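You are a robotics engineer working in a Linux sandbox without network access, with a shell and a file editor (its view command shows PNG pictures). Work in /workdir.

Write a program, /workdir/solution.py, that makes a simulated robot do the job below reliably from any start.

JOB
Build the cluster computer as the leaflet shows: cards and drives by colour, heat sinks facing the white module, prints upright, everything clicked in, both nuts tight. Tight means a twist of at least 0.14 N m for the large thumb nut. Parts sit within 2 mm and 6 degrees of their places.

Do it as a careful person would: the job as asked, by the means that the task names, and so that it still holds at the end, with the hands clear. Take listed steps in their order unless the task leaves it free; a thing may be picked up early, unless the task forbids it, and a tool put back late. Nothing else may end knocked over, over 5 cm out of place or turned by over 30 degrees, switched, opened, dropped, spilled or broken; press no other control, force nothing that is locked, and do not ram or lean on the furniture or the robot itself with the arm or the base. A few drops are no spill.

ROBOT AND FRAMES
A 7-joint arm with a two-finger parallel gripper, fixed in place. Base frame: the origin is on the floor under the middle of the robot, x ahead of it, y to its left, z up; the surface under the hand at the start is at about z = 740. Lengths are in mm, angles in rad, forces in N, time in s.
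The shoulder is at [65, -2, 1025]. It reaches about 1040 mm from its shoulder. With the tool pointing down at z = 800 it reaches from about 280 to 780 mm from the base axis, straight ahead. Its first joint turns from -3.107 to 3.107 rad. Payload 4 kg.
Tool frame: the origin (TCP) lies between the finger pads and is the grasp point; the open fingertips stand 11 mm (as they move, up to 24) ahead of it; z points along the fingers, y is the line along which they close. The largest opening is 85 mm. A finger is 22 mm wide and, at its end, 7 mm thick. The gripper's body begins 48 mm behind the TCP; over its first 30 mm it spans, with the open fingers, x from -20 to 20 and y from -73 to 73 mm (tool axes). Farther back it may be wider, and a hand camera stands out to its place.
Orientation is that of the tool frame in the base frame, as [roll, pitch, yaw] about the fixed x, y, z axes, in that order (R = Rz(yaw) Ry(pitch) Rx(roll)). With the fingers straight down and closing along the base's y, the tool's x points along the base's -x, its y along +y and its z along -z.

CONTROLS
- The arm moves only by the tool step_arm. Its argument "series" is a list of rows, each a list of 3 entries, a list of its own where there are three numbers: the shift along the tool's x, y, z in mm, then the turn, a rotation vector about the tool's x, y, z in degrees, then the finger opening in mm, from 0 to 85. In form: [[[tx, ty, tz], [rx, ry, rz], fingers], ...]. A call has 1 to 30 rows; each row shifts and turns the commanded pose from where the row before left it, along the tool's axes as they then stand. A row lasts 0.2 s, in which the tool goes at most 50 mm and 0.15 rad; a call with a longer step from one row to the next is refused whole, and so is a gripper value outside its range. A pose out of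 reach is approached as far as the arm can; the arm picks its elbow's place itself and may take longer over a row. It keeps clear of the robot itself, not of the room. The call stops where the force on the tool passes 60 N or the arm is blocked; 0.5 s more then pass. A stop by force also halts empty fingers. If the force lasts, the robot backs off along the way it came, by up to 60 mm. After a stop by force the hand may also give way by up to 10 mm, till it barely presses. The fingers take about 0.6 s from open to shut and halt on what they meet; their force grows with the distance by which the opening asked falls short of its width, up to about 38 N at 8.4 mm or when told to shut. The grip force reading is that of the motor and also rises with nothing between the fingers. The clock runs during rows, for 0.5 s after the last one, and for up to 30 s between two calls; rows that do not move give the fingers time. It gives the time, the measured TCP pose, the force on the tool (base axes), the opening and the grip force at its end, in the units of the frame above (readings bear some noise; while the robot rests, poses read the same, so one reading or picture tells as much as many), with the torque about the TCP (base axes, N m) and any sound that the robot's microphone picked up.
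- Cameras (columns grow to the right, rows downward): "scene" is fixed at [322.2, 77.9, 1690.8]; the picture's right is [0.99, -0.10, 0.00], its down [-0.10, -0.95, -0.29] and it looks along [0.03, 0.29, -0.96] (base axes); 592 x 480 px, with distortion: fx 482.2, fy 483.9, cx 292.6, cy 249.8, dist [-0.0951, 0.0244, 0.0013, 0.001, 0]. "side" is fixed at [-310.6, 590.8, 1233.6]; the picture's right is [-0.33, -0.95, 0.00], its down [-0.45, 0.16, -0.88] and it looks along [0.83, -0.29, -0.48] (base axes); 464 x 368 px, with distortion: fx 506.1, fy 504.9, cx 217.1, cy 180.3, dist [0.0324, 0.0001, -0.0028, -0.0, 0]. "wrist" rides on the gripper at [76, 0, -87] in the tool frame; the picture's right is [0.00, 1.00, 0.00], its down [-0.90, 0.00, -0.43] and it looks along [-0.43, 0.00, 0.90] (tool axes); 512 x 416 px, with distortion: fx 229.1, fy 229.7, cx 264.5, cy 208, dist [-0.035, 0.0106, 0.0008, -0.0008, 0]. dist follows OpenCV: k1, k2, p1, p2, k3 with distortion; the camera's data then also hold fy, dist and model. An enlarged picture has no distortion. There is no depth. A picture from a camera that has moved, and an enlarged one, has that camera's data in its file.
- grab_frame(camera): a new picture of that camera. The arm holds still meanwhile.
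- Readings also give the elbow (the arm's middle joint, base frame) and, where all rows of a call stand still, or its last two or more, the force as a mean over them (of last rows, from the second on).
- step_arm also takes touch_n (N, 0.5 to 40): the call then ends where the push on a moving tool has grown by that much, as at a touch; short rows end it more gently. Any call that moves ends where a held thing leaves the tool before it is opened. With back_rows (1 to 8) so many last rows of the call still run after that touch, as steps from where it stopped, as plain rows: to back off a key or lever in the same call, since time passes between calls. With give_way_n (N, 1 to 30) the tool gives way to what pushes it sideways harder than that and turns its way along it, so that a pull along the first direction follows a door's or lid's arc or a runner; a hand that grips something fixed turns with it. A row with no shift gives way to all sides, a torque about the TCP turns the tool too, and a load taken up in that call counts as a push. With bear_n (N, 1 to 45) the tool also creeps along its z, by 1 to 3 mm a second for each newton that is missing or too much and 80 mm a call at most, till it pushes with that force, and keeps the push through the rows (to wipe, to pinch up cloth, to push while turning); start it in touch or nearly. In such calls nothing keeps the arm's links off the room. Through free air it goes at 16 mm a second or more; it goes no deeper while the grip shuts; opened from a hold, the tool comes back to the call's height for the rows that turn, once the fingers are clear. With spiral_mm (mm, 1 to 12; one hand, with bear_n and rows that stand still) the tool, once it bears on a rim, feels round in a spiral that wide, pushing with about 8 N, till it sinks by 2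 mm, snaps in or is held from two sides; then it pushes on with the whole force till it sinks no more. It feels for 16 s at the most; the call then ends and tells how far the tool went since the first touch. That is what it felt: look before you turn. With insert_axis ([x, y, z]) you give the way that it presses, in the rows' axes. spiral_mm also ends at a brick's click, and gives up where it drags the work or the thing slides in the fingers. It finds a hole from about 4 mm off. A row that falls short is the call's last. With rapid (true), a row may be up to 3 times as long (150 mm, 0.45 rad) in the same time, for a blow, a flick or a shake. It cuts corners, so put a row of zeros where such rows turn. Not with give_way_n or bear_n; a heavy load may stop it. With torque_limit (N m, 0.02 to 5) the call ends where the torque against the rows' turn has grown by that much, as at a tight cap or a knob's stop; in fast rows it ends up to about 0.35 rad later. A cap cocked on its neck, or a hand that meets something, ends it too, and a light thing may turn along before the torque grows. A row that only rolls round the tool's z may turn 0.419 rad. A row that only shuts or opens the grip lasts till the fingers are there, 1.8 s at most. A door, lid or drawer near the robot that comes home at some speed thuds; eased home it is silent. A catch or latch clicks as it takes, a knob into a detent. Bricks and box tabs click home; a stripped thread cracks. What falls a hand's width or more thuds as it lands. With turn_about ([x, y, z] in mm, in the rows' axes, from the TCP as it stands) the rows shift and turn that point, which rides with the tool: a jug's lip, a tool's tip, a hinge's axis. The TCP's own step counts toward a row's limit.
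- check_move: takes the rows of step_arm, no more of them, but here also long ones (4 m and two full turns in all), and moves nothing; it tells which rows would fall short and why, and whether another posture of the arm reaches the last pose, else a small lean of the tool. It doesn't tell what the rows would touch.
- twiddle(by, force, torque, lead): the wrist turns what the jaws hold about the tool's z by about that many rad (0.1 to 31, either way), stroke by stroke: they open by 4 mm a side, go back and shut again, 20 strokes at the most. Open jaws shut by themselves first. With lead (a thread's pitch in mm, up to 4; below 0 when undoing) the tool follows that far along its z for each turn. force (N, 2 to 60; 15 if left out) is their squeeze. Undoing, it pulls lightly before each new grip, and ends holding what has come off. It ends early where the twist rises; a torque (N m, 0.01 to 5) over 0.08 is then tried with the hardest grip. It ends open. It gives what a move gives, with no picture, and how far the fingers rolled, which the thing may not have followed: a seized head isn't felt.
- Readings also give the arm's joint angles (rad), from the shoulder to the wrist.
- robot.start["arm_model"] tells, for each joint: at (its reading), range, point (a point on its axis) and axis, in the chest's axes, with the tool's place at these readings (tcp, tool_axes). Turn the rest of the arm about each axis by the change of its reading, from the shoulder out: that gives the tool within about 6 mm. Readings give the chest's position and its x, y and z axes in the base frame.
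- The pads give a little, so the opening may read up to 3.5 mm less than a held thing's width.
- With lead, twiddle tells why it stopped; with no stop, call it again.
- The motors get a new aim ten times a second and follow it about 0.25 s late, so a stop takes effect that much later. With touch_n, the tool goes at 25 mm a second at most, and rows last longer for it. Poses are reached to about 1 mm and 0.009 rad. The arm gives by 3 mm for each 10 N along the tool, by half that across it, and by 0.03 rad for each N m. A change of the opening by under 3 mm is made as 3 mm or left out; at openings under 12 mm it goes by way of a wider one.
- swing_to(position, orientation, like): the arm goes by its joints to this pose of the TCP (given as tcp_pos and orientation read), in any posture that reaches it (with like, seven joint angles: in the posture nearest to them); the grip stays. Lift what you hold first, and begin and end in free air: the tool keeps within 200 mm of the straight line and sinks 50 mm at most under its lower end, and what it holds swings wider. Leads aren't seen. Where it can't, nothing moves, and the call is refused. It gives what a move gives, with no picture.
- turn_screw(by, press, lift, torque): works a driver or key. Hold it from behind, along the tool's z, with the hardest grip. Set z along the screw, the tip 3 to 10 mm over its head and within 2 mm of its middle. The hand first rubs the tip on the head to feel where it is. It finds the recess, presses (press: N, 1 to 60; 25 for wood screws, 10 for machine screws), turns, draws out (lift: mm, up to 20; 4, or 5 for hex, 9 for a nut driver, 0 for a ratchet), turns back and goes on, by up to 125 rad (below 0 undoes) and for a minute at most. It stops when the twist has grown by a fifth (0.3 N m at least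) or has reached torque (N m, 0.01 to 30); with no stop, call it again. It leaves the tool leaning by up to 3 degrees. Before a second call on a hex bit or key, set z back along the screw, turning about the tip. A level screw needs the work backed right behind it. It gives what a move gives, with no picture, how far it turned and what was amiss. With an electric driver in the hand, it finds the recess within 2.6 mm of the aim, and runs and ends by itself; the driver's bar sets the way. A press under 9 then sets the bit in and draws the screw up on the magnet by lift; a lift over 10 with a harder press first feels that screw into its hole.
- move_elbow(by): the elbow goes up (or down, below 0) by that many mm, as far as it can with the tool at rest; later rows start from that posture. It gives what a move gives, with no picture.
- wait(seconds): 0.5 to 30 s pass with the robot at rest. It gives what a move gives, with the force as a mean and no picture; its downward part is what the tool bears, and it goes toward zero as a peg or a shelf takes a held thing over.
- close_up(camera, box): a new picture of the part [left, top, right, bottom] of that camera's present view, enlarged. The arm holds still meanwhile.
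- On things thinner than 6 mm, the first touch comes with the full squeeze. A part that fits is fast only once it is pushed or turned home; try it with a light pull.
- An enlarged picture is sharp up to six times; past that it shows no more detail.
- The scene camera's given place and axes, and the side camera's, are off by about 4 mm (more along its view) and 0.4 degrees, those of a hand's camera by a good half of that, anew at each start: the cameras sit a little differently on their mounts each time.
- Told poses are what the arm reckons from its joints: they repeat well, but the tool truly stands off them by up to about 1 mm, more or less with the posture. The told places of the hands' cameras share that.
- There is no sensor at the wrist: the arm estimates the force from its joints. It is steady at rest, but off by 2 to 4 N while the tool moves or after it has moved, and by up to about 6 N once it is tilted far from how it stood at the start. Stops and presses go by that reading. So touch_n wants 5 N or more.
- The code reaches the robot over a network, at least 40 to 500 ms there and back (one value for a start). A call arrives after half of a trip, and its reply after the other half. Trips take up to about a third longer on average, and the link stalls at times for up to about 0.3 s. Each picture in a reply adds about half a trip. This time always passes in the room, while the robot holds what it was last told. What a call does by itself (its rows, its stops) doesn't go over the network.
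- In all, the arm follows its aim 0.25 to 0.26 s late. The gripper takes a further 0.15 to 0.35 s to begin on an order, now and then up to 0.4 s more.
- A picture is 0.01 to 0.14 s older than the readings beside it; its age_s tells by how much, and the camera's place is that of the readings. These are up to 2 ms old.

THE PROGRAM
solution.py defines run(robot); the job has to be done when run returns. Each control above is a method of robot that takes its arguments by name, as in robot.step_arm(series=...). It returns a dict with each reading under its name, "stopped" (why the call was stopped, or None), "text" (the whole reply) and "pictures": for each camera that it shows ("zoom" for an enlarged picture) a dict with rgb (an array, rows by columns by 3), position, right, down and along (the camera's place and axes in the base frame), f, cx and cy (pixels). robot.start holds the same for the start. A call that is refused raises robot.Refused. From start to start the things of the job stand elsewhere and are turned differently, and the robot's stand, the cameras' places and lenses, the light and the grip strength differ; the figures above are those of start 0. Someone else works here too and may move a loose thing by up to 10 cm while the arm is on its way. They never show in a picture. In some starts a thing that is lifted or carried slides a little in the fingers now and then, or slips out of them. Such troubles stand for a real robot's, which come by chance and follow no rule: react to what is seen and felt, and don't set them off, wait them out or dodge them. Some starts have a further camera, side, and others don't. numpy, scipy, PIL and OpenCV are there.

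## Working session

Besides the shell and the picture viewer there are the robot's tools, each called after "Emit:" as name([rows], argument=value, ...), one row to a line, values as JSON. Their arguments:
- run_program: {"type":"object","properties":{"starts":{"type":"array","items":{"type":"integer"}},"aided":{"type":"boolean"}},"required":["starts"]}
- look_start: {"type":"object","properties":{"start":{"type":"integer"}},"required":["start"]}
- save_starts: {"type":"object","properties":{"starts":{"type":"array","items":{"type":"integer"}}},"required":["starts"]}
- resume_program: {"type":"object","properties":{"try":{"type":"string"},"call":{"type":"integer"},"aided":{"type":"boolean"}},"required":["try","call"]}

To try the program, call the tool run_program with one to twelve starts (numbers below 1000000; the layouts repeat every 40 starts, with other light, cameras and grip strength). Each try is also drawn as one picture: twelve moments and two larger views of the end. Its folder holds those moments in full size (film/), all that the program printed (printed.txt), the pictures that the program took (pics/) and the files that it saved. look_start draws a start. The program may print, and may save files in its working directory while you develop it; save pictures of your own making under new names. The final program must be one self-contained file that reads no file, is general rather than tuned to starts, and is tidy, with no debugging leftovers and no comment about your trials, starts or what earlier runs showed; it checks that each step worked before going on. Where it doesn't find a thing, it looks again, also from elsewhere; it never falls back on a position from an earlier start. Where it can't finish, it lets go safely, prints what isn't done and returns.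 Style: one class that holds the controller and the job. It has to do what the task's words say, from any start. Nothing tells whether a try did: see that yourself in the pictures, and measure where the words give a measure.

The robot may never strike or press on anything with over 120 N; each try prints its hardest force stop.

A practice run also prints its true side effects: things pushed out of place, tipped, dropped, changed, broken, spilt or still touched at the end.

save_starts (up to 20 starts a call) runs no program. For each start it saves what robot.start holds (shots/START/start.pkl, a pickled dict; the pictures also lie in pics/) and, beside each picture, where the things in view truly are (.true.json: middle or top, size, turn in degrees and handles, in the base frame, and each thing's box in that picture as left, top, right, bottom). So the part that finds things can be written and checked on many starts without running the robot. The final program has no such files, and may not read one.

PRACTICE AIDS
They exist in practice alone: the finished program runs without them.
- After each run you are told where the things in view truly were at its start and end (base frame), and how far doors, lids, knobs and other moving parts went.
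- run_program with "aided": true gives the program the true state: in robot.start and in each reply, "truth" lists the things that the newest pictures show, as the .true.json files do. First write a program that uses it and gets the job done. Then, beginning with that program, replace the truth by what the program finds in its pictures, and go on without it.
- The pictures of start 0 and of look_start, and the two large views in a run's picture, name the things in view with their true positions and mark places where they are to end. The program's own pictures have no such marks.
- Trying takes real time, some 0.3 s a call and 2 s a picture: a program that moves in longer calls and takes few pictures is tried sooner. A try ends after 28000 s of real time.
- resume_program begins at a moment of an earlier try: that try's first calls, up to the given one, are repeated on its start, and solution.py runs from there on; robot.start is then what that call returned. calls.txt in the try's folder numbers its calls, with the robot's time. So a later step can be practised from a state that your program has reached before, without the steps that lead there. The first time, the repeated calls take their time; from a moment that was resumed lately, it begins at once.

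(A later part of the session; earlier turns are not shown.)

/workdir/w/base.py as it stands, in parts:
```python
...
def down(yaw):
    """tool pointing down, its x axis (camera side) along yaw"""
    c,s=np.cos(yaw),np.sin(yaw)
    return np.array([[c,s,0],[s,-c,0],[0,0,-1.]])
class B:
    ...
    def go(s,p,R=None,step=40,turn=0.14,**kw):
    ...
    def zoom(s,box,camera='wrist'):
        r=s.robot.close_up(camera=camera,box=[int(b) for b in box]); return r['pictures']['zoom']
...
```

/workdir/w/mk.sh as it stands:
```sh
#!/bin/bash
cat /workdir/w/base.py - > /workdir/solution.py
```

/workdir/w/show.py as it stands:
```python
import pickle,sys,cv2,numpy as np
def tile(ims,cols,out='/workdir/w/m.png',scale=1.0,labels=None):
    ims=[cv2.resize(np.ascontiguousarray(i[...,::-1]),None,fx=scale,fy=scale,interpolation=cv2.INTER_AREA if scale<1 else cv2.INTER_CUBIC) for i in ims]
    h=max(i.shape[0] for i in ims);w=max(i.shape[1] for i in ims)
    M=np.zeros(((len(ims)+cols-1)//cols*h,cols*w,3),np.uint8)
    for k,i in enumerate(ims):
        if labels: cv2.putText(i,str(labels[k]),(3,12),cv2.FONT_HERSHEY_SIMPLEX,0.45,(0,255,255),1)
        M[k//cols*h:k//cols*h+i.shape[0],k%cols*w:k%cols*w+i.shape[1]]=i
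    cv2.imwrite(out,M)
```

View /workdir/w/m.png

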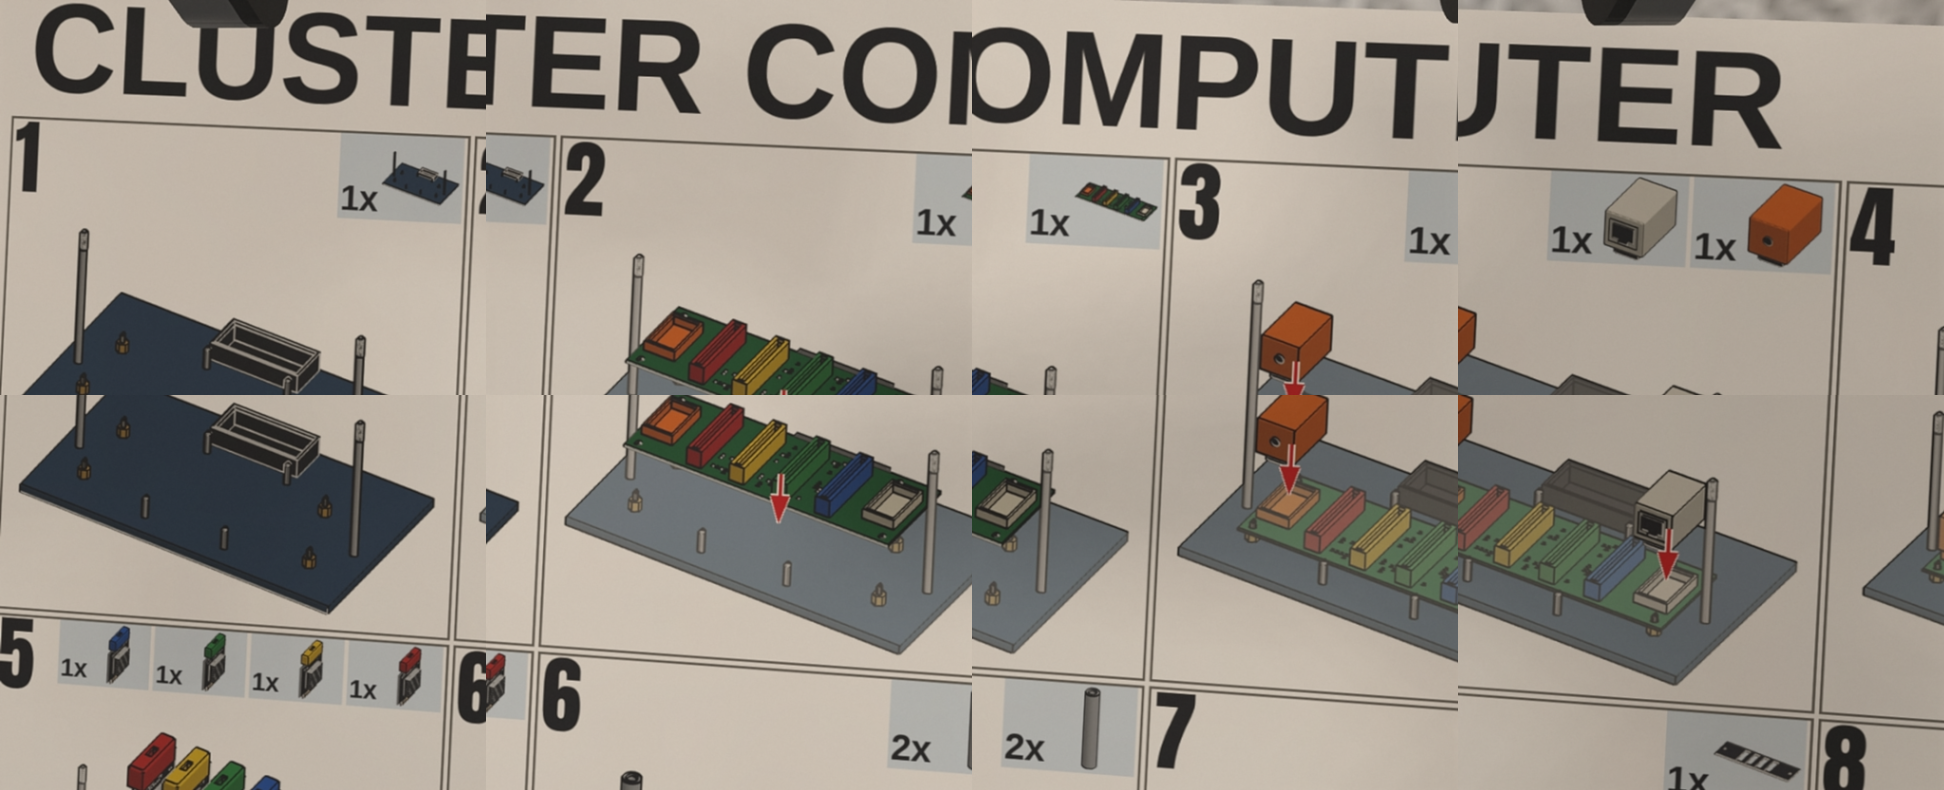

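View /workdir/w/m2.png

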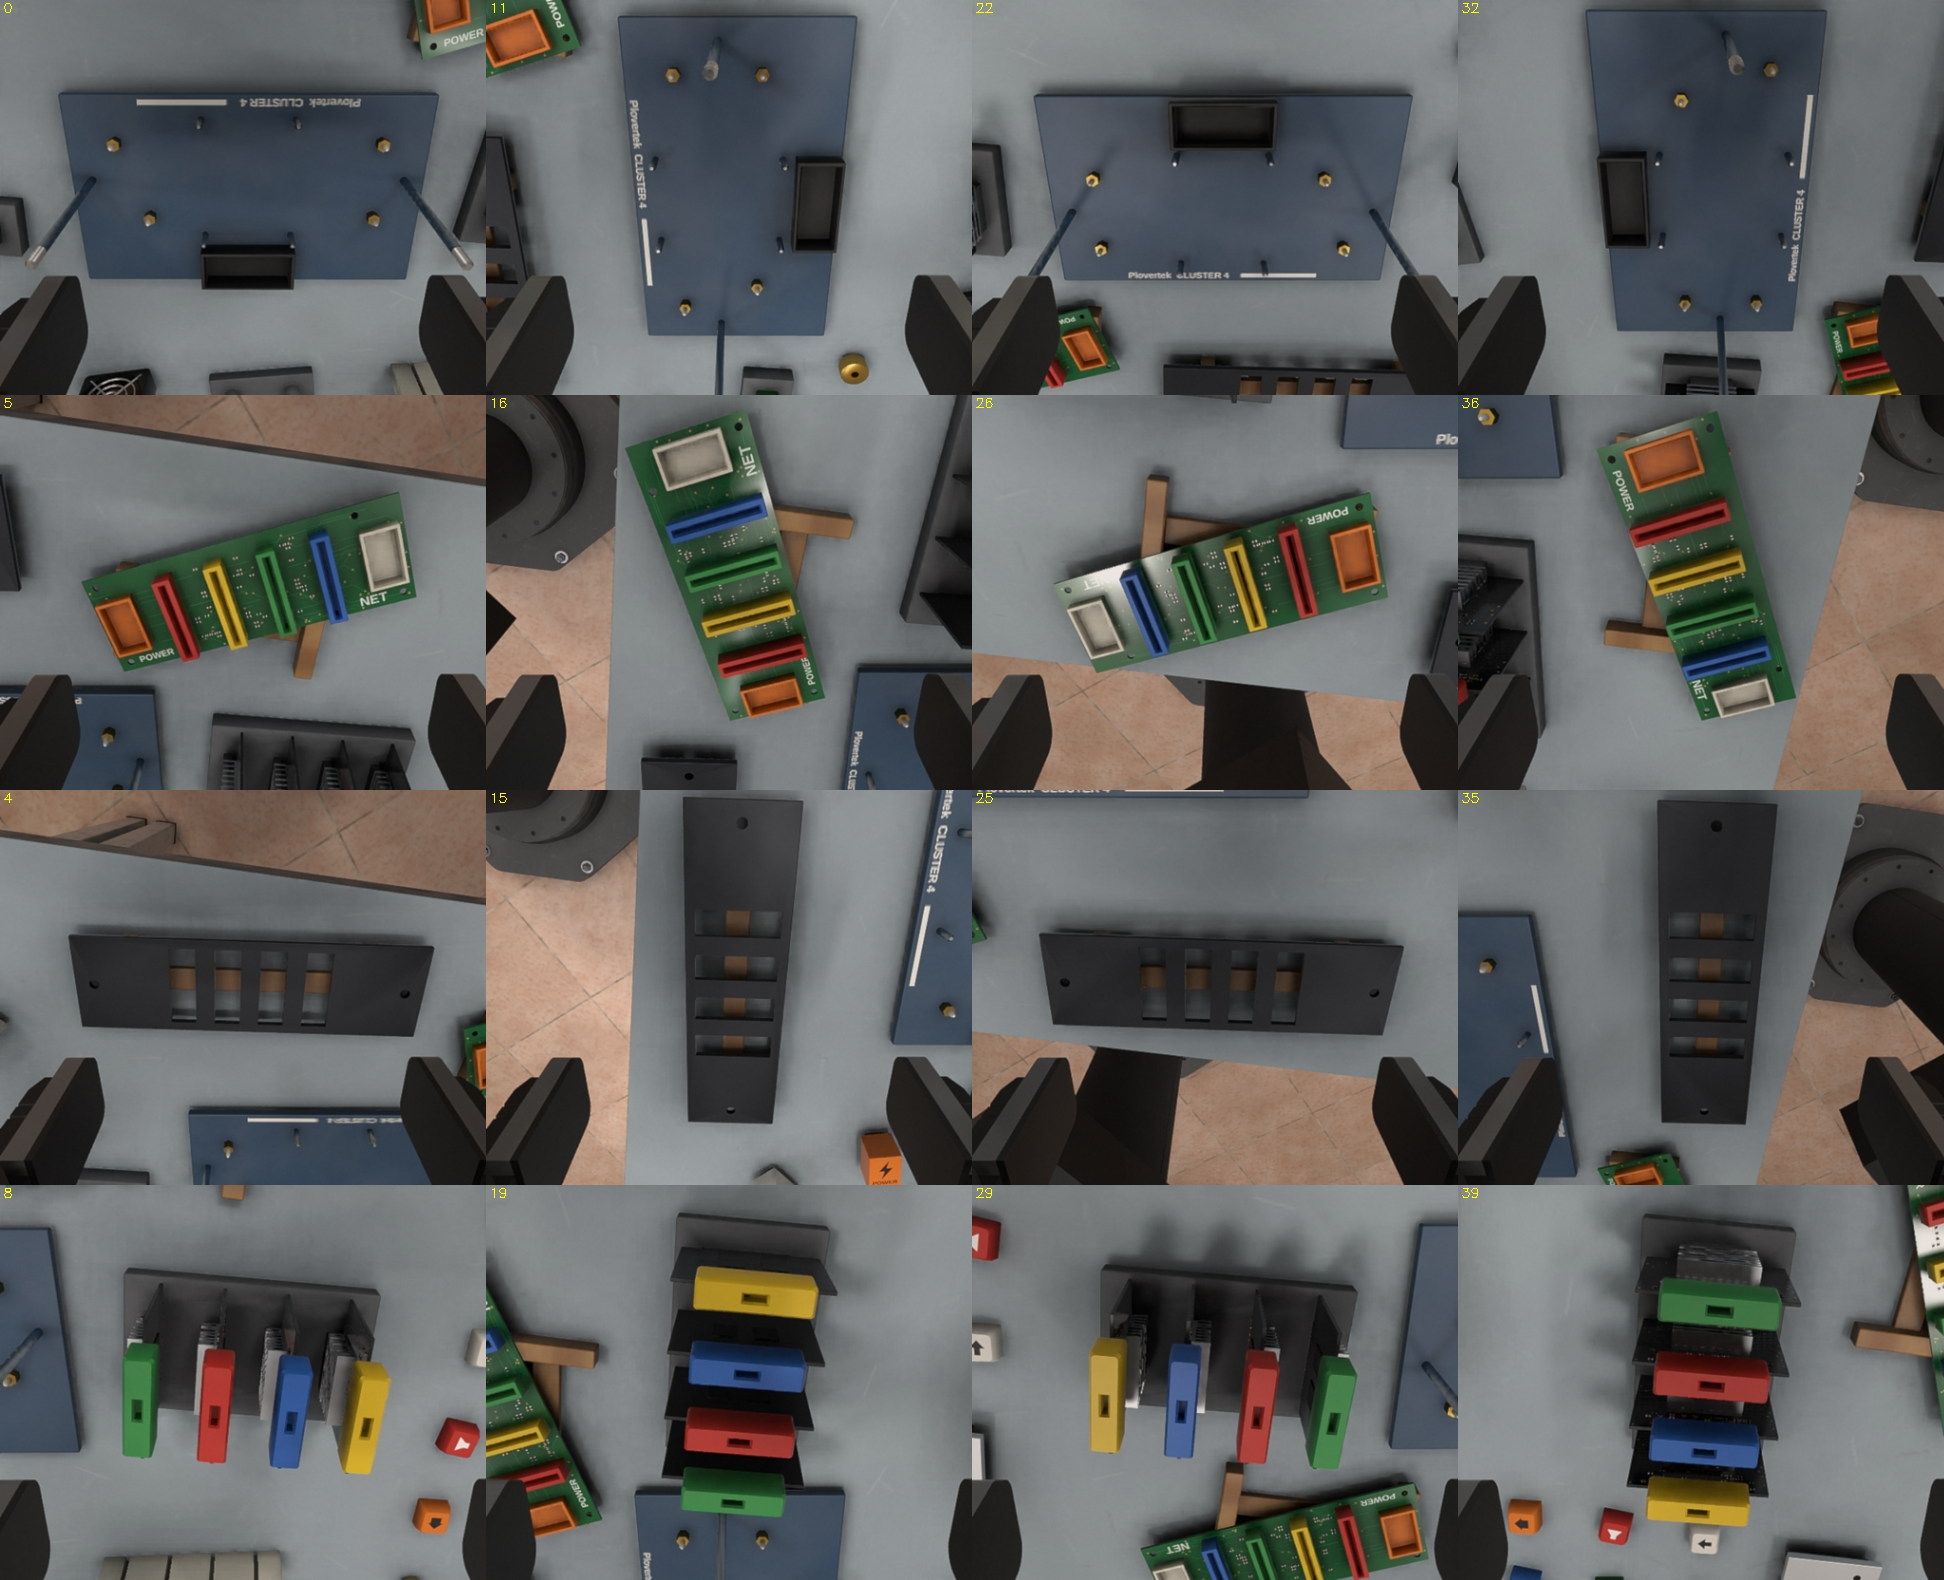

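View /workdir/w/m3.png

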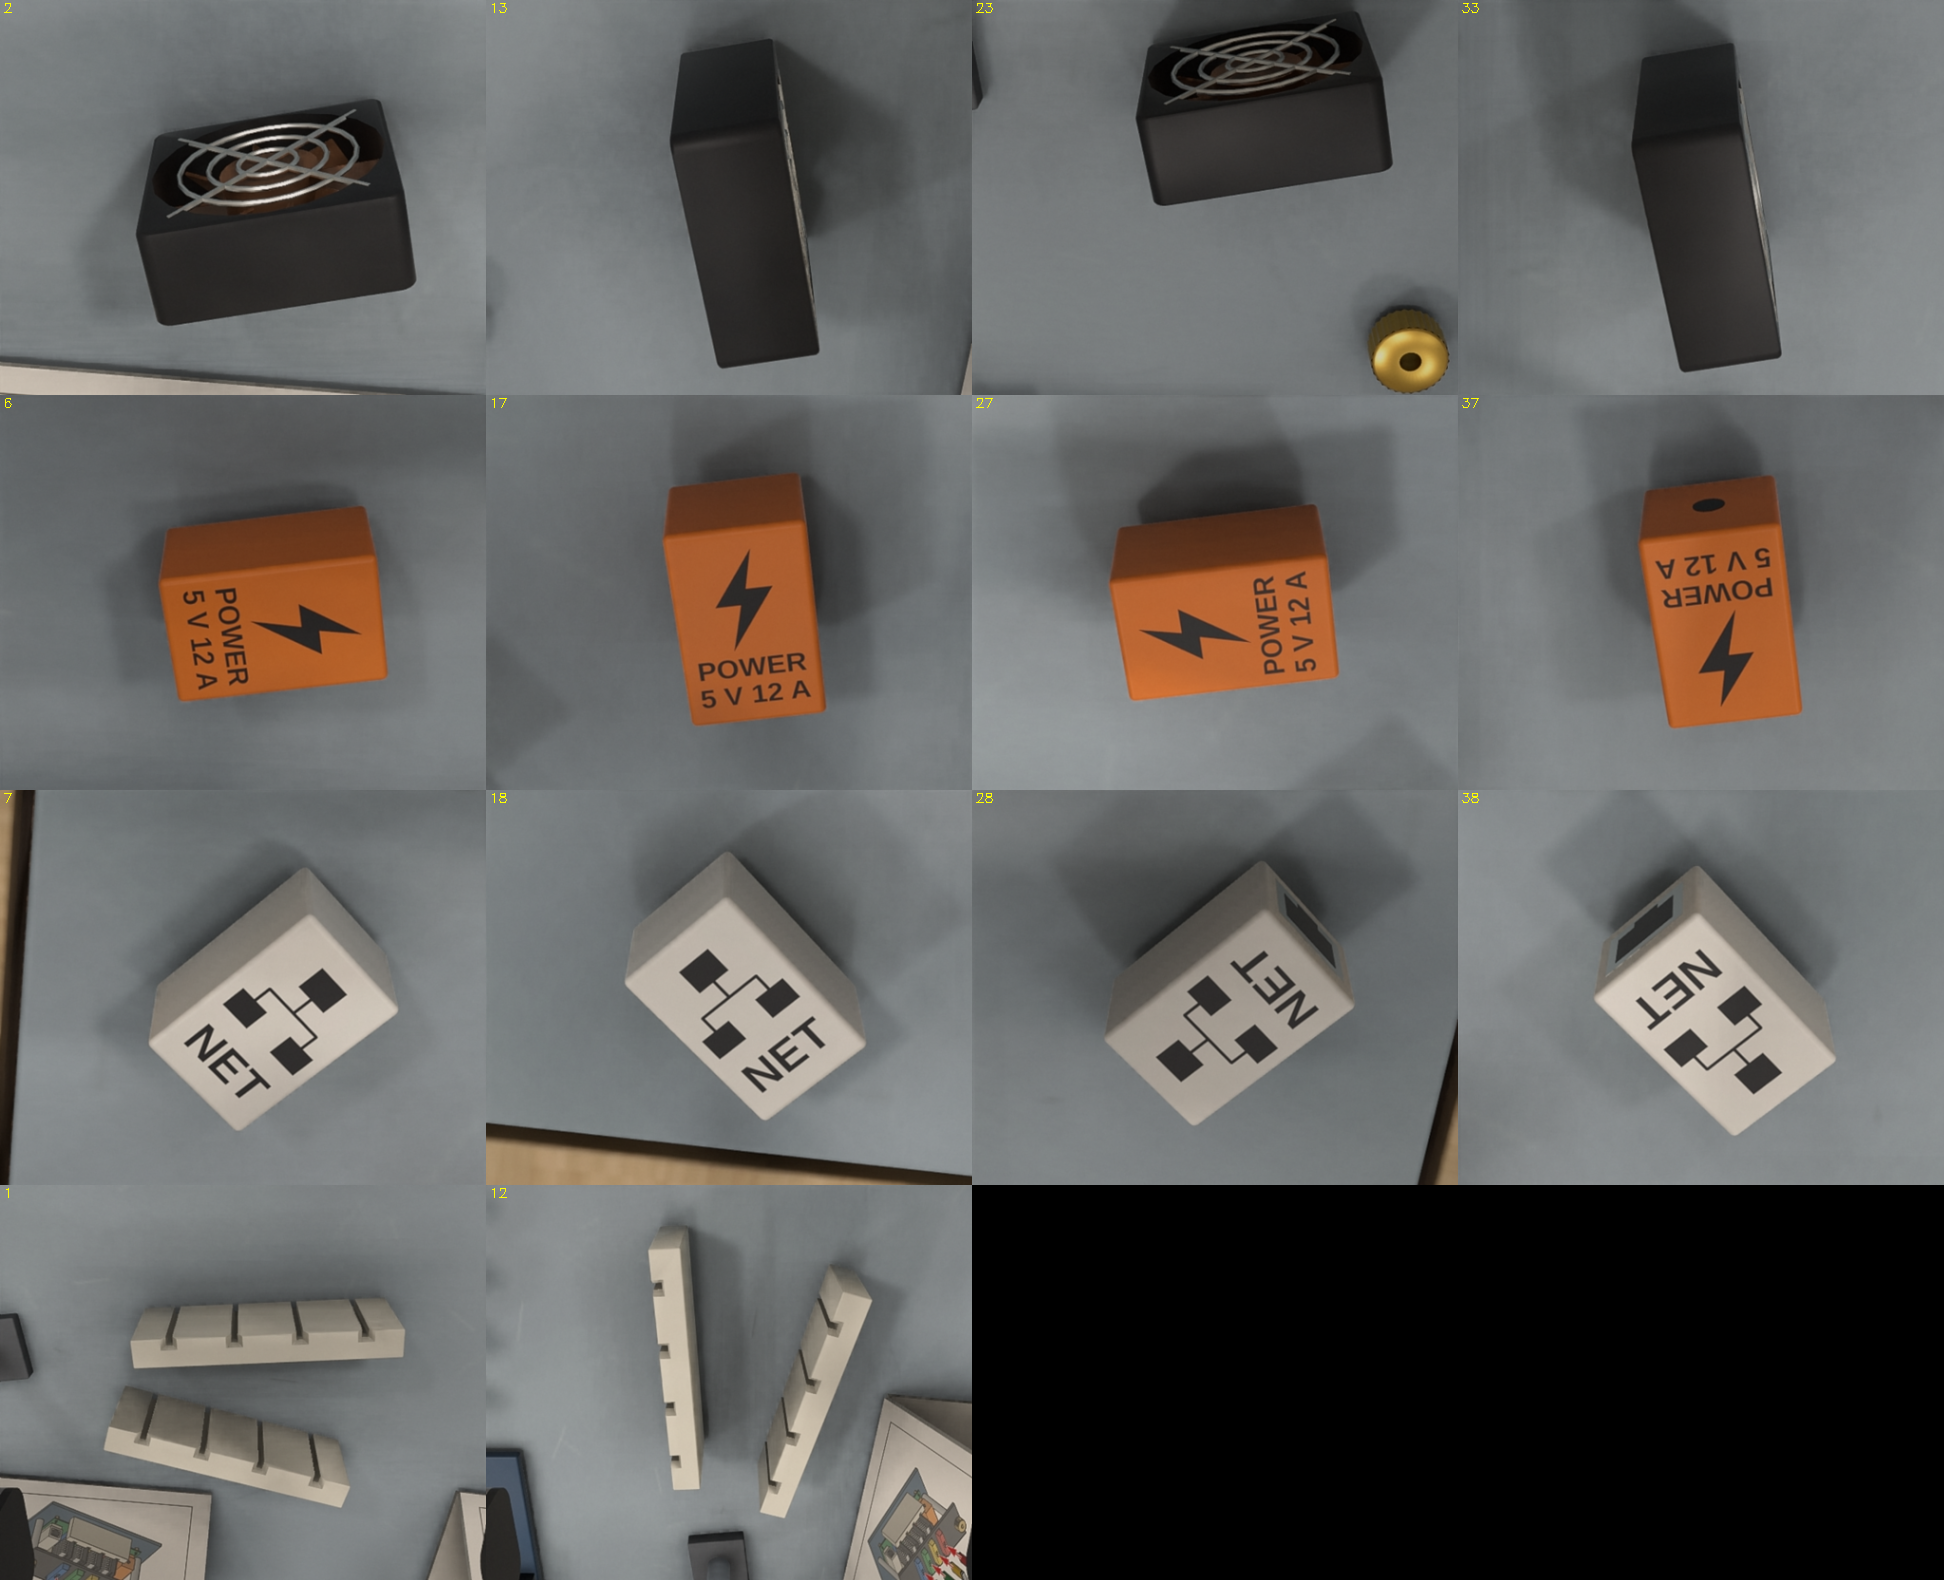

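View /workdir/w/m4.png

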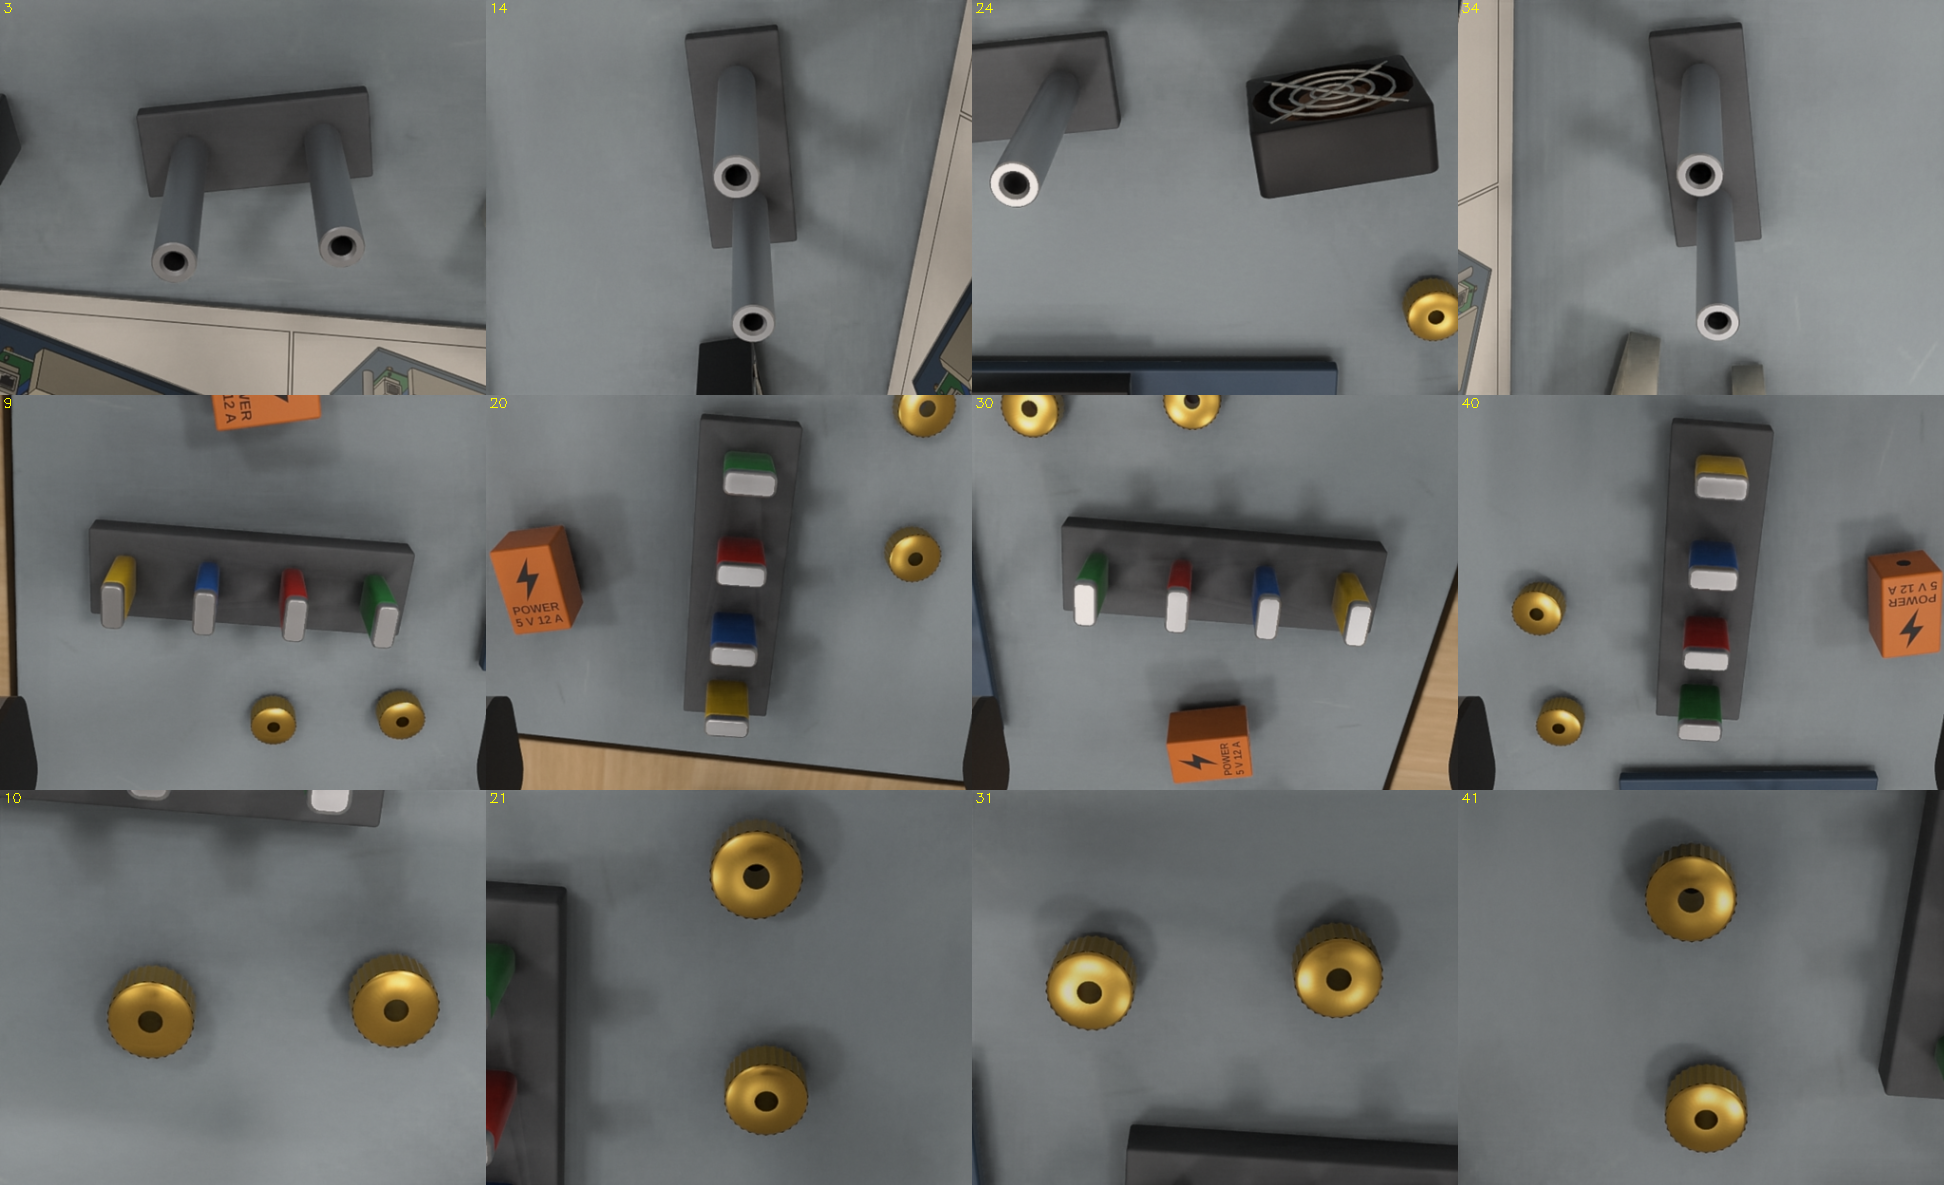

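```bash
cd /workdir; cat >> w/base.py <<'E'
LOG=open('log.txt','w')
def log(*a): print(*a,file=LOG,flush=True)
def proj(pic,P):
    d=np.array(P)-pic['position']
    return np.array([pic['cx']+pic['f']*(d@pic['right'])/(d@pic['along']),pic['cy']+pic['f']*(d@pic['down'])/(d@pic['along'])])
E
sed -i 's/print(.go./log("go"/' w/base.py
w/mk.sh <<'E'
def run(robot):
    b=B(robot)
    a=np.radians(-37)
    R=down(a+np.pi); p=np.array([410,380,900.])
    b.go(p,R)
    p0=b.p; R0=b.R; c=np.zeros(3)
    def st(rows,**kw):
        nonlocal c
        b.r=robot.step_arm(series=[[list(map(float,t)),[0,0,0],85] for t in rows],**kw)
        c=c+np.sum(rows,0)
        log(np.sum(rows,0).round(2),len(rows),kw,'cum',c.round(1),'err',(R.T@(b.p-p)-c).round(1),np.degrees(Rot.from_matrix(R.T@b.R).as_rotvec()).round(2),b.r['force'],b.r['clock'],b.r['joint angles'])
    for i in range(3): st([[0,0,0]])
    b.r=robot.wait(seconds=2); log(b.r['text'])
    st([[0,0,0]]*5)
    for i in range(10): st([[0.2,0,0]])
    for i in range(10): st([[-0.2,0,0]])
    for i in range(8): st([[0,0.3,0]])
    for i in range(8): st([[0,0,0.3]])
    for i in range(4):
        st([[0,0,20]]);st([[0,0,-20]])
    for i in range(3):
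        st([[0,0,2]]*10);st([[0,0,-2]]*10)
    for i in range(10): st([[0,0,3]],touch_n=8)
    for i in range(3): st([[0,0,-10]],touch_n=8)
    b.go([300,420,900],down(np.radians(70)))
    shots=[]
    for g in (85,50,20,0):
        b.grip=g; b.go(b.p); b.go(b.p)
        s=robot.grab_frame(camera='side')['pictures']['side']; u=proj(s,b.p+[0,0,70])
        shots.append((b.zoom([u[0]-110,max(0,u[1]-90),u[0]+110,u[1]+90],'side'),robot.grab_frame(camera='wrist')['pictures']['wrist'],b.r))
    for yw in (160,250):
      b.go([300,420,900],down(np.radians(yw)))
      for g in (85,20):
        b.grip=g; b.go(b.p); b.go(b.p)
        u=proj(s,b.p+[0,0,70])
        shots.append((b.zoom([u[0]-110,max(0,u[1]-90),u[0]+110,u[1]+90],'side'),robot.grab_frame(camera='wrist')['pictures']['wrist'],b.r))
    pickle.dump(shots,open('shots.pkl','wb'))
E
```

```text
(no output)
```

Emit:
run_program(starts=[0])

```text
start 0: the program ran to its end; ended at 96 s after 108 calls; force stops 0; side effects: none; picture: runs/006_start0/film.png
truly, at the start (base frame, mm): cluster chassis middle [410.0, 380.0, 789.0], turned -37.0 degrees; cream card guide middle [370.0, 590.0, 760.0], turned -34.0 degrees; cream card guide middle [417.0, 625.0, 760.0], turned -53.0 degrees; cooling fan middle [581.0, 449.0, 765.0], turned 153.0 degrees; silver pillar middle [480.0, 526.0, 785.0], turned -31.0 degrees; silver pillar middle [517.0, 504.0, 785.0], turned -31.0 degrees; black top plate middle [361.0, 217.0, 754.0], turned -39.0 degrees; green backplane middle [208.0, 372.0, 758.0], turned 160.0 degrees; orange power module middle [532.0, 217.0, 754.0], turned 60.0 degrees; white network module middle [518.0, 138.0, 754.0], turned 94.0 degrees; red compute card middle [268.0,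 486.0, 782.0], turned -42.0 degrees; red flash drive middle [569.0, 284.0, 763.0], turned -42.0 degrees; yellow compute card middle [223.0, 527.0, 782.0], turned -42.0 degrees; yellow flash drive middle [617.0, 242.0, 763.0], turned -42.0 degrees; green compute card middle [290.0, 466.0, 782.0], turned -42.0 degrees; green flash drive middle [545.0, 306.0, 763.0], turned -42.0 degrees
truly, at the end (base frame, mm): cluster chassis middle [410.0, 380.0, 789.0], turned -37.0 degrees; cream card guide middle [370.0, 590.0, 760.0], turned -34.0 degrees; cream card guide middle [417.0, 625.0, 760.0], turned -53.0 degrees; cooling fan middle [581.0, 449.0, 765.0], turned 153.0 degrees; silver pillar middle [480.0, 526.0, 785.0], turned -31.0 degrees; silver pillar middle [517.0, 504.0, 785.0], turned -31.0 degrees; black top plate middle [361.0, 217.0, 754.0], turned -39.0 degrees; green backplane middle [208.0, 372.0, 758.0], turned 160.0 degrees; orange power module middle [532.0, 217.0, 754.0], turned 60.0 degrees; white network module middle [518.0, 138.0, 754.0], turned 94.0 degrees; red compute card middle [268.0, 486.0, 782.0], turned -42.0 degrees; red flash drive middle [569.0, 284.0, 763.0], turned -42.0 degrees; yellow compute card middle [223.0, 527.0, 782.0], turned -42.0 degrees; yellow flash drive middle [617.0, 242.0, 763.0], turned -42.0 degrees; green compute card middle [290.0, 466.0, 782.0], turned -42.0 degrees; green flash drive middle [545.0, 306.0, 763.0], turned -42.0 degrees
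```

```bash
cd /workdir; D=$(ls -d runs/* | tail -1); echo $D; head -90 $D/log.txt | cut -c1-150 | grep -v "^[a-z]" | sed 's/  */ /g' | cut -d'[' -f1-6; python3 - <<E
import sys,glob; sys.path.insert(0,'/workdir/w')
from show import *
S=pickle.load(open('$D/shots.pkl','rb'))
tile([s[0]['rgb'] for s in S]+[s[1]['rgb'] for s in S[:4]],4,scale=0.95)
print([s[2]['finger_gap'] for s in S])
E
```

```text
runs/006_start0
[0 0 0] 1 {} cum [0. 0. 0.] err [-0. -0.4 0. ] [-0.09 0.06 -0.18] [-0.1, 1.8, 0.4] 4.2 
[0 0 0] 1 {} cum [0. 0. 0.] err [ 0.1 -0.4 0.1] [-0.09 0.06 -0.18] [0.0, 1.8, 0.5] 5.0 
[0 0 0] 1 {} cum [0. 0. 0.] err [ 0.1 -0.4 0. ] [-0.09 0.06 -0.18] [-0.2, 1.9, 0.5] 5.8 
[0 0 0] 5 {} cum [0. 0. 0.] err [ 0.1 -0.4 0. ] [-0.09 0.06 -0.18] [-0.1, 1.8, 0.5] 9.9 
[0.2 0. 0. ] 1 {} cum [0.2 0. 0. ] err [-0.1 -0.4 0. ] [-0.09 0.06 -0.18] [-0.2, 1.7, 0.4] 10.6 
[0.2 0. 0. ] 1 {} cum [0.4 0. 0. ] err [-0.3 -0.4 0. ] [-0.09 0.06 -0.18] [-0.2, 1.9, 0.4] 11.4 
[0.2 0. 0. ] 1 {} cum [0.6 0. 0. ] err [-0.5 -0.4 0. ] [-0.09 0.06 -0.18] [-0.1, 1.9, 0.5] 12.2 
[0.2 0. 0. ] 1 {} cum [0.8 0. 0. ] err [-0.7 -0.4 0. ] [-0.09 0.06 -0.18] [-0.1, 1.8, 0.5] 12.9 
[0.2 0. 0. ] 1 {} cum [1. 0. 0.] err [0.4 0.1 0.1] [-0.09 0.06 -0.18] [-0.5, 0.7, -0.2] 13.7 
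[0.2 0. 0. ] 1 {} cum [1.2 0. 0. ] err [ 0.2 -0. 0.2] [-0.09 0.06 -0.18] [-0.6, 0.9, -0.1] 14.4 
[0.2 0. 0. ] 1 {} cum [1.4 0. 0. ] err [-0. -0. 0.1] [-0.09 0.06 -0.18] [-0.5, 0.9, -0.1] 15.2 
[0.2 0. 0. ] 1 {} cum [1.6 0. 0. ] err [-0.2 -0. 0.1] [-0.09 0.06 -0.18] [-0.5, 0.6, -0.1] 15.9 
[0.2 0. 0. ] 1 {} cum [1.8 0. 0. ] err [-0.4 -0. 0.1] [-0.09 0.06 -0.18] [-0.5, 0.8, 0.0] 16.7 
[0.2 0. 0. ] 1 {} cum [2. 0. 0.] err [-0.7 0. 0.1] [-0.09 0.06 -0.18] [-0.6, 0.6, 0.1] 17.4 
[-0.2 0. 0. ] 1 {} cum [1.8 0. 0. ] err [-0.4 -0. 0.1] [-0.09 0.06 -0.18] [-0.7, 0.8, 0.1] 18.2 
[-0.2 0. 0. ] 1 {} cum [1.6 0. 0. ] err [-0.2 -0. 0.1] [-0.09 0.06 -0.18] [-0.5, 0.8, 0.1] 19.0 
[-0.2 0. 0. ] 1 {} cum [1.4 0. 0. ] err [-0. -0. 0.1] [-0.09 0.06 -0.18] [-0.6, 0.8, 0.0] 19.7 
[-0.2 0. 0. ] 1 {} cum [1.2 0. 0. ] err [ 0.2 -0. 0.1] [-0.09 0.06 -0.18] [-0.4, 0.8, -0.1] 20.5 
[-0.2 0. 0. ] 1 {} cum [1. 0. 0.] err [ 0.4 -0. 0.1] [-0.09 0.06 -0.18] [-0.5, 0.8, -0.1] 21.2 
[-0.2 0. 0. ] 1 {} cum [0.8 0. 0. ] err [ 0.6 -0. 0.1] [-0.09 0.06 -0.18] [-0.6, 0.6, -0.2] 22.0 
[-0.2 0. 0. ] 1 {} cum [0.6 0. 0. ] err [-0.6 -0.4 0.1] [-0.09 0.06 -0.12] [-0.7, 0.9, -0.4] 22.8 
[-0.2 0. 0. ] 1 {} cum [0.4 0. 0. ] err [-0.3 -0.3 -0.1] [-0.09 0.11 -0.18] [-0.7, 0.7, -0.4] 23.5 
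[-0.2 0. 0. ] 1 {} cum [0.2 0. 0. ] err [-0.1 -0.3 0. ] [-0.09 0.11 -0.18] [-0.6, 0.8, -0.5] 24.3 
[-0.2 0. 0. ] 1 {} cum [0. 0. 0.] err [ 0.1 -0.3 0. ] [-0.09 0.11 -0.18] [-0.7, 0.7, -0.4] 25.0 
[0. 0.3 0. ] 1 {} cum [0. 0.3 0. ] err [ 0.1 -0.6 0. ] [-0.09 0.11 -0.18] [-0.5, 0.8, -0.5] 25.8 
[0. 0.3 0. ] 1 {} cum [0. 0.6 0. ] err [ 0.1 -0.9 0. ] [-0.09 0.11 -0.18] [-0.7, 0.8, -0.5] 26.5 
[0. 0.3 0. ] 1 {} cum [0. 0.9 0. ] err [-0.3 0.3 0.3] [-0.09 0.11 -0.18] [0.1, -1.4, 0.0] 27.3 
[0. 0.3 0. ] 1 {} cum [0. 1.2 0. ] err [-0.3 0. 0.1] [-0.09 0.11 -0.18] [0.2, -1.2, -0.1] 28.1 
[0. 0.3 0. ] 1 {} cum [0. 1.5 0. ] err [-0.3 -0.3 0.1] [-0.09 0.11 -0.18] [0.0, -1.2, 0.0] 28.8 
[0. 0.3 0. ] 1 {} cum [0. 1.8 0. ] err [0.1 0.1 0. ] [-0.09 0.11 -0.18] [-0.2, 0.4, -0.5] 29.6 
[0. 0.3 0. ] 1 {} cum [0. 2.1 0. ] err [ 0.2 -0.1 0.2] [-0.09 0.11 -0.18] [-0.5, 0.3, -0.3] 30.3 
[0. 0.3 0. ] 1 {} cum [0. 2.4 0. ] err [ 0.2 -0.4 0.1] [-0.09 0.11 -0.18] [-0.6, 0.2, -0.3] 31.1 
[0. 0. 0.3] 1 {} cum [0. 2.4 0.3] err [ 0.2 -0.4 -0.2] [-0.09 0.11 -0.18] [-0.7, 0.4, -0.2] 31.8 
[0. 0. 0.3] 1 {} cum [0. 2.4 0.6] err [ 0.3 -0.5 0.7] [-0.09 0.11 -0.18] [-0.6, -0.7, -0.4] 32.6 
[0. 0. 0.3] 1 {} cum [0. 2.4 0.9] err [ 0.2 -0.6 0.4] [-0.09 0.11 -0.18] [-0.9, -0.8, -0.4] 33.4 
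[0. 0. 0.3] 1 {} cum [0. 2.4 1.2] err [ 0.3 -0.5 0. ] [-0.09 0.11 -0.18] [-0.7, -0.8, -0.4] 34.1 
[0. 0. 0.3] 1 {} cum [0. 2.4 1.5] err [ 0.2 -0.6 -0.3] [-0.09 0.11 -0.18] [-0.7, -0.8, -0.4] 34.9 
[0. 0. 0.3] 1 {} cum [0. 2.4 1.8] err [ 0.2 -0.6 0.3] [-0.09 0.11 -0.18] [-0.8, -0.2, 0.2] 35.6 
[0. 0. 0.3] 1 {} cum [0. 2.4 2.1] err [ 0.2 -0.6 0. ] [-0.09 0.11 -0.18] [-0.8, -0.2, 0.2] 36.4 
[0. 0. 0.3] 1 {} cum [0. 2.4 2.4] err [ 0.3 -0.5 -0.4] [-0.09 0.11 -0.18] [-0.9, -0.3, 0.2] 37.1 
[ 0 0 20] 1 {} cum [ 0. 2.4 22.4] err [-0.4 -0.4 -0. ] [-0.09 0.11 -0.18] [-1.7, 0.4, -0.6] 37.9 
[ 0 0 -20] 1 {} cum [0. 2.4 2.4] err [-0. -0.1 -0.1] [-0.09 0.11 -0.18] [-0.9, -1.6, -1.3] 38.6 
[ 0 0 20] 1 {} cum [ 0. 2.4 22.4] err [-0.1 -0.4 -0.2] [-0.09 0.11 -0.12] [-1.5, 0.1, 1.5] 39.4 
[ 0 0 -20] 1 {} cum [0. 2.4 2.4] err [-0.3 -0.6 0.4] [-0.09 0.23 -0.12] [-1.0, 0.2, 0.5] 40.2 
[ 0 0 20] 1 {} cum [ 0. 2.4 22.4] err [-0.2 -0.2 -0.2] [-0.09 0.11 -0.18] [-0.9, -1.2, -0.3] 40.9 
[ 0 0 -20] 1 {} cum [0. 2.4 2.4] err [-0.2 0. -0.2] [-0.09 0.11 -0.18] [0.1, 1.6, -0.8] 41.7 
[ 0 0 20] 1 {} cum [ 0. 2.4 22.4] err [-0.4 -0.3 -0. ] [-0.03 0.11 -0.18] [-1.1, -0.5, 0.2] 42.4 
[ 0 0 -20] 1 {} cum [0. 2.4 2.4] err [-0.4 0. 0.2] [-0.09 0.11 -0.18] [0.9, 0.9, -0.5] 43.2 
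[ 0 0 20] 10 {} cum [ 0. 2.4 22.4] err [-0.3 -0.3 0.1] [-0.03 0.11 -0.18] [0.5, 1.2, -0.2] 45.7 
[ 0 0 -20] 10 {} cum [0. 2.4 2.4] err [ 0.1 -0.2 0.3] [-0.09 0.11 -0.18] [-0.8, 1.7, -1.0] 48.3 
[ 0 0 20] 10 {} cum [ 0. 2.4 22.4] err [ 0.1 -0.3 0.8] [-0.03 0.11 -0.18] [-0.7, 0.2, 0.4] 50.8 
[ 0 0 -20] 10 {} cum [0. 2.4 2.4] err [-0.2 -0.4 -0.2] [-0.09 0.11 -0.18] [-1.3, 0.0, 1.0] 53.4 
[ 0 0 20] 10 {} cum [ 0. 2.4 22.4] err [ 0.1 -0.1 0.2] [-0.09 0.11 -0.18] [-0.3, 0.3, -1.0] 56.0 
[ 0 0 -20] 10 {} cum [0. 2.4 2.4] err [ 0.2 -0. -0.4] [-0.09 0.11 -0.18] [0.3, 0.6, 0.3] 58.5 
[0 0 3] 1 {'touch_n': 8} cum [0. 2.4 5.4] err [ 0.1 -0.2 0.2] [-0.09 0.11 -0.18] [-0.3, -0.3, 0.3] 59.3 
[0 0 3] 1 {'touch_n': 8} cum [0. 2.4 8.4] err [-0.1 0.3 0.3] [-0.09 0.11 -0.18] [-0.5, 0.2, 0.8] 60.0 
[0 0 3] 1 {'touch_n': 8} cum [ 0. 2.4 11.4] err [-0.1 0.1 -0.4] [-0.09 0.11 -0.18] [-1.3, -0.4, 0.1] 60.8 
[0 0 3] 1 {'touch_n': 8} cum [ 0. 2.4 14.4] err [-0.2 0.4 0.6] [-0.03 0.11 -0.18] [-0.5, 0.5, 0.4] 61.5 
[0 0 3] 1 {'touch_n': 8} cum [ 0. 2.4 17.4] err [-0.2 0.2 -0.3] [-0.09 0.11 -0.18] [-1.4, 0.0, 1.2] 62.3 
[0 0 3] 1 {'touch_n': 8} cum [ 0. 2.4 20.4] err [-0.4 0.1 0.6] [-0.03 0.11 -0.18] [-0.1, -0.8, -0.8] 63.0 
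[0 0 3] 1 {'touch_n': 8} cum [ 0. 2.4 23.4] err [-0. -0.3 0.4] [-0.03 0.11 -0.18] [-1.7, -0.6, 0.0] 64.0 
[0 0 3] 1 {'touch_n': 8} cum [ 0. 2.4 26.4] err [-0.2 0.2 0.5] [-0.03 0.11 -0.18] [-1.8, 0.5, 1.2] 64.7 
[0 0 3] 1 {'touch_n': 8} cum [ 0. 2.4 29.4] err [-0.2 0.3 -0.3] [-0.09 0.11 -0.18] [-2.2, 0.1, 0.6] 65.5 
[0 0 3] 1 {'touch_n': 8} cum [ 0. 2.4 32.4] err [-0.4 0.3 -0.2] [-0.09 0.11 -0.18] [-1.9, -0.8, -1.3] 66.2 
[ 0 0 -10] 1 {'touch_n': 8} cum [ 0. 2.4 22.4] err [-0.2 -0.2 -0.7] [-0.09 0.11 -0.18] [-2.5, -0.1, -0.9] 67.2 
[ 0 0 -10] 1 {'touch_n': 8} cum [ 0. 2.4 12.4] err [-0.4 -0.3 -0.3] [-0.09 0.11 -0.18] [-0.4, 1.1, -0.1] 68.1 
[ 0 0 -10] 1 {'touch_n': 8} cum [0. 2.4 2.4] err [-0.4 -0.2 0.2] [-0.09 0.11 -0.18] [-0.5, -0.3, 0.4] 69.1 
[85.2, 50.1, 20.0, 0.0, 85.2, 20.4, 85.2, 20.0]
```

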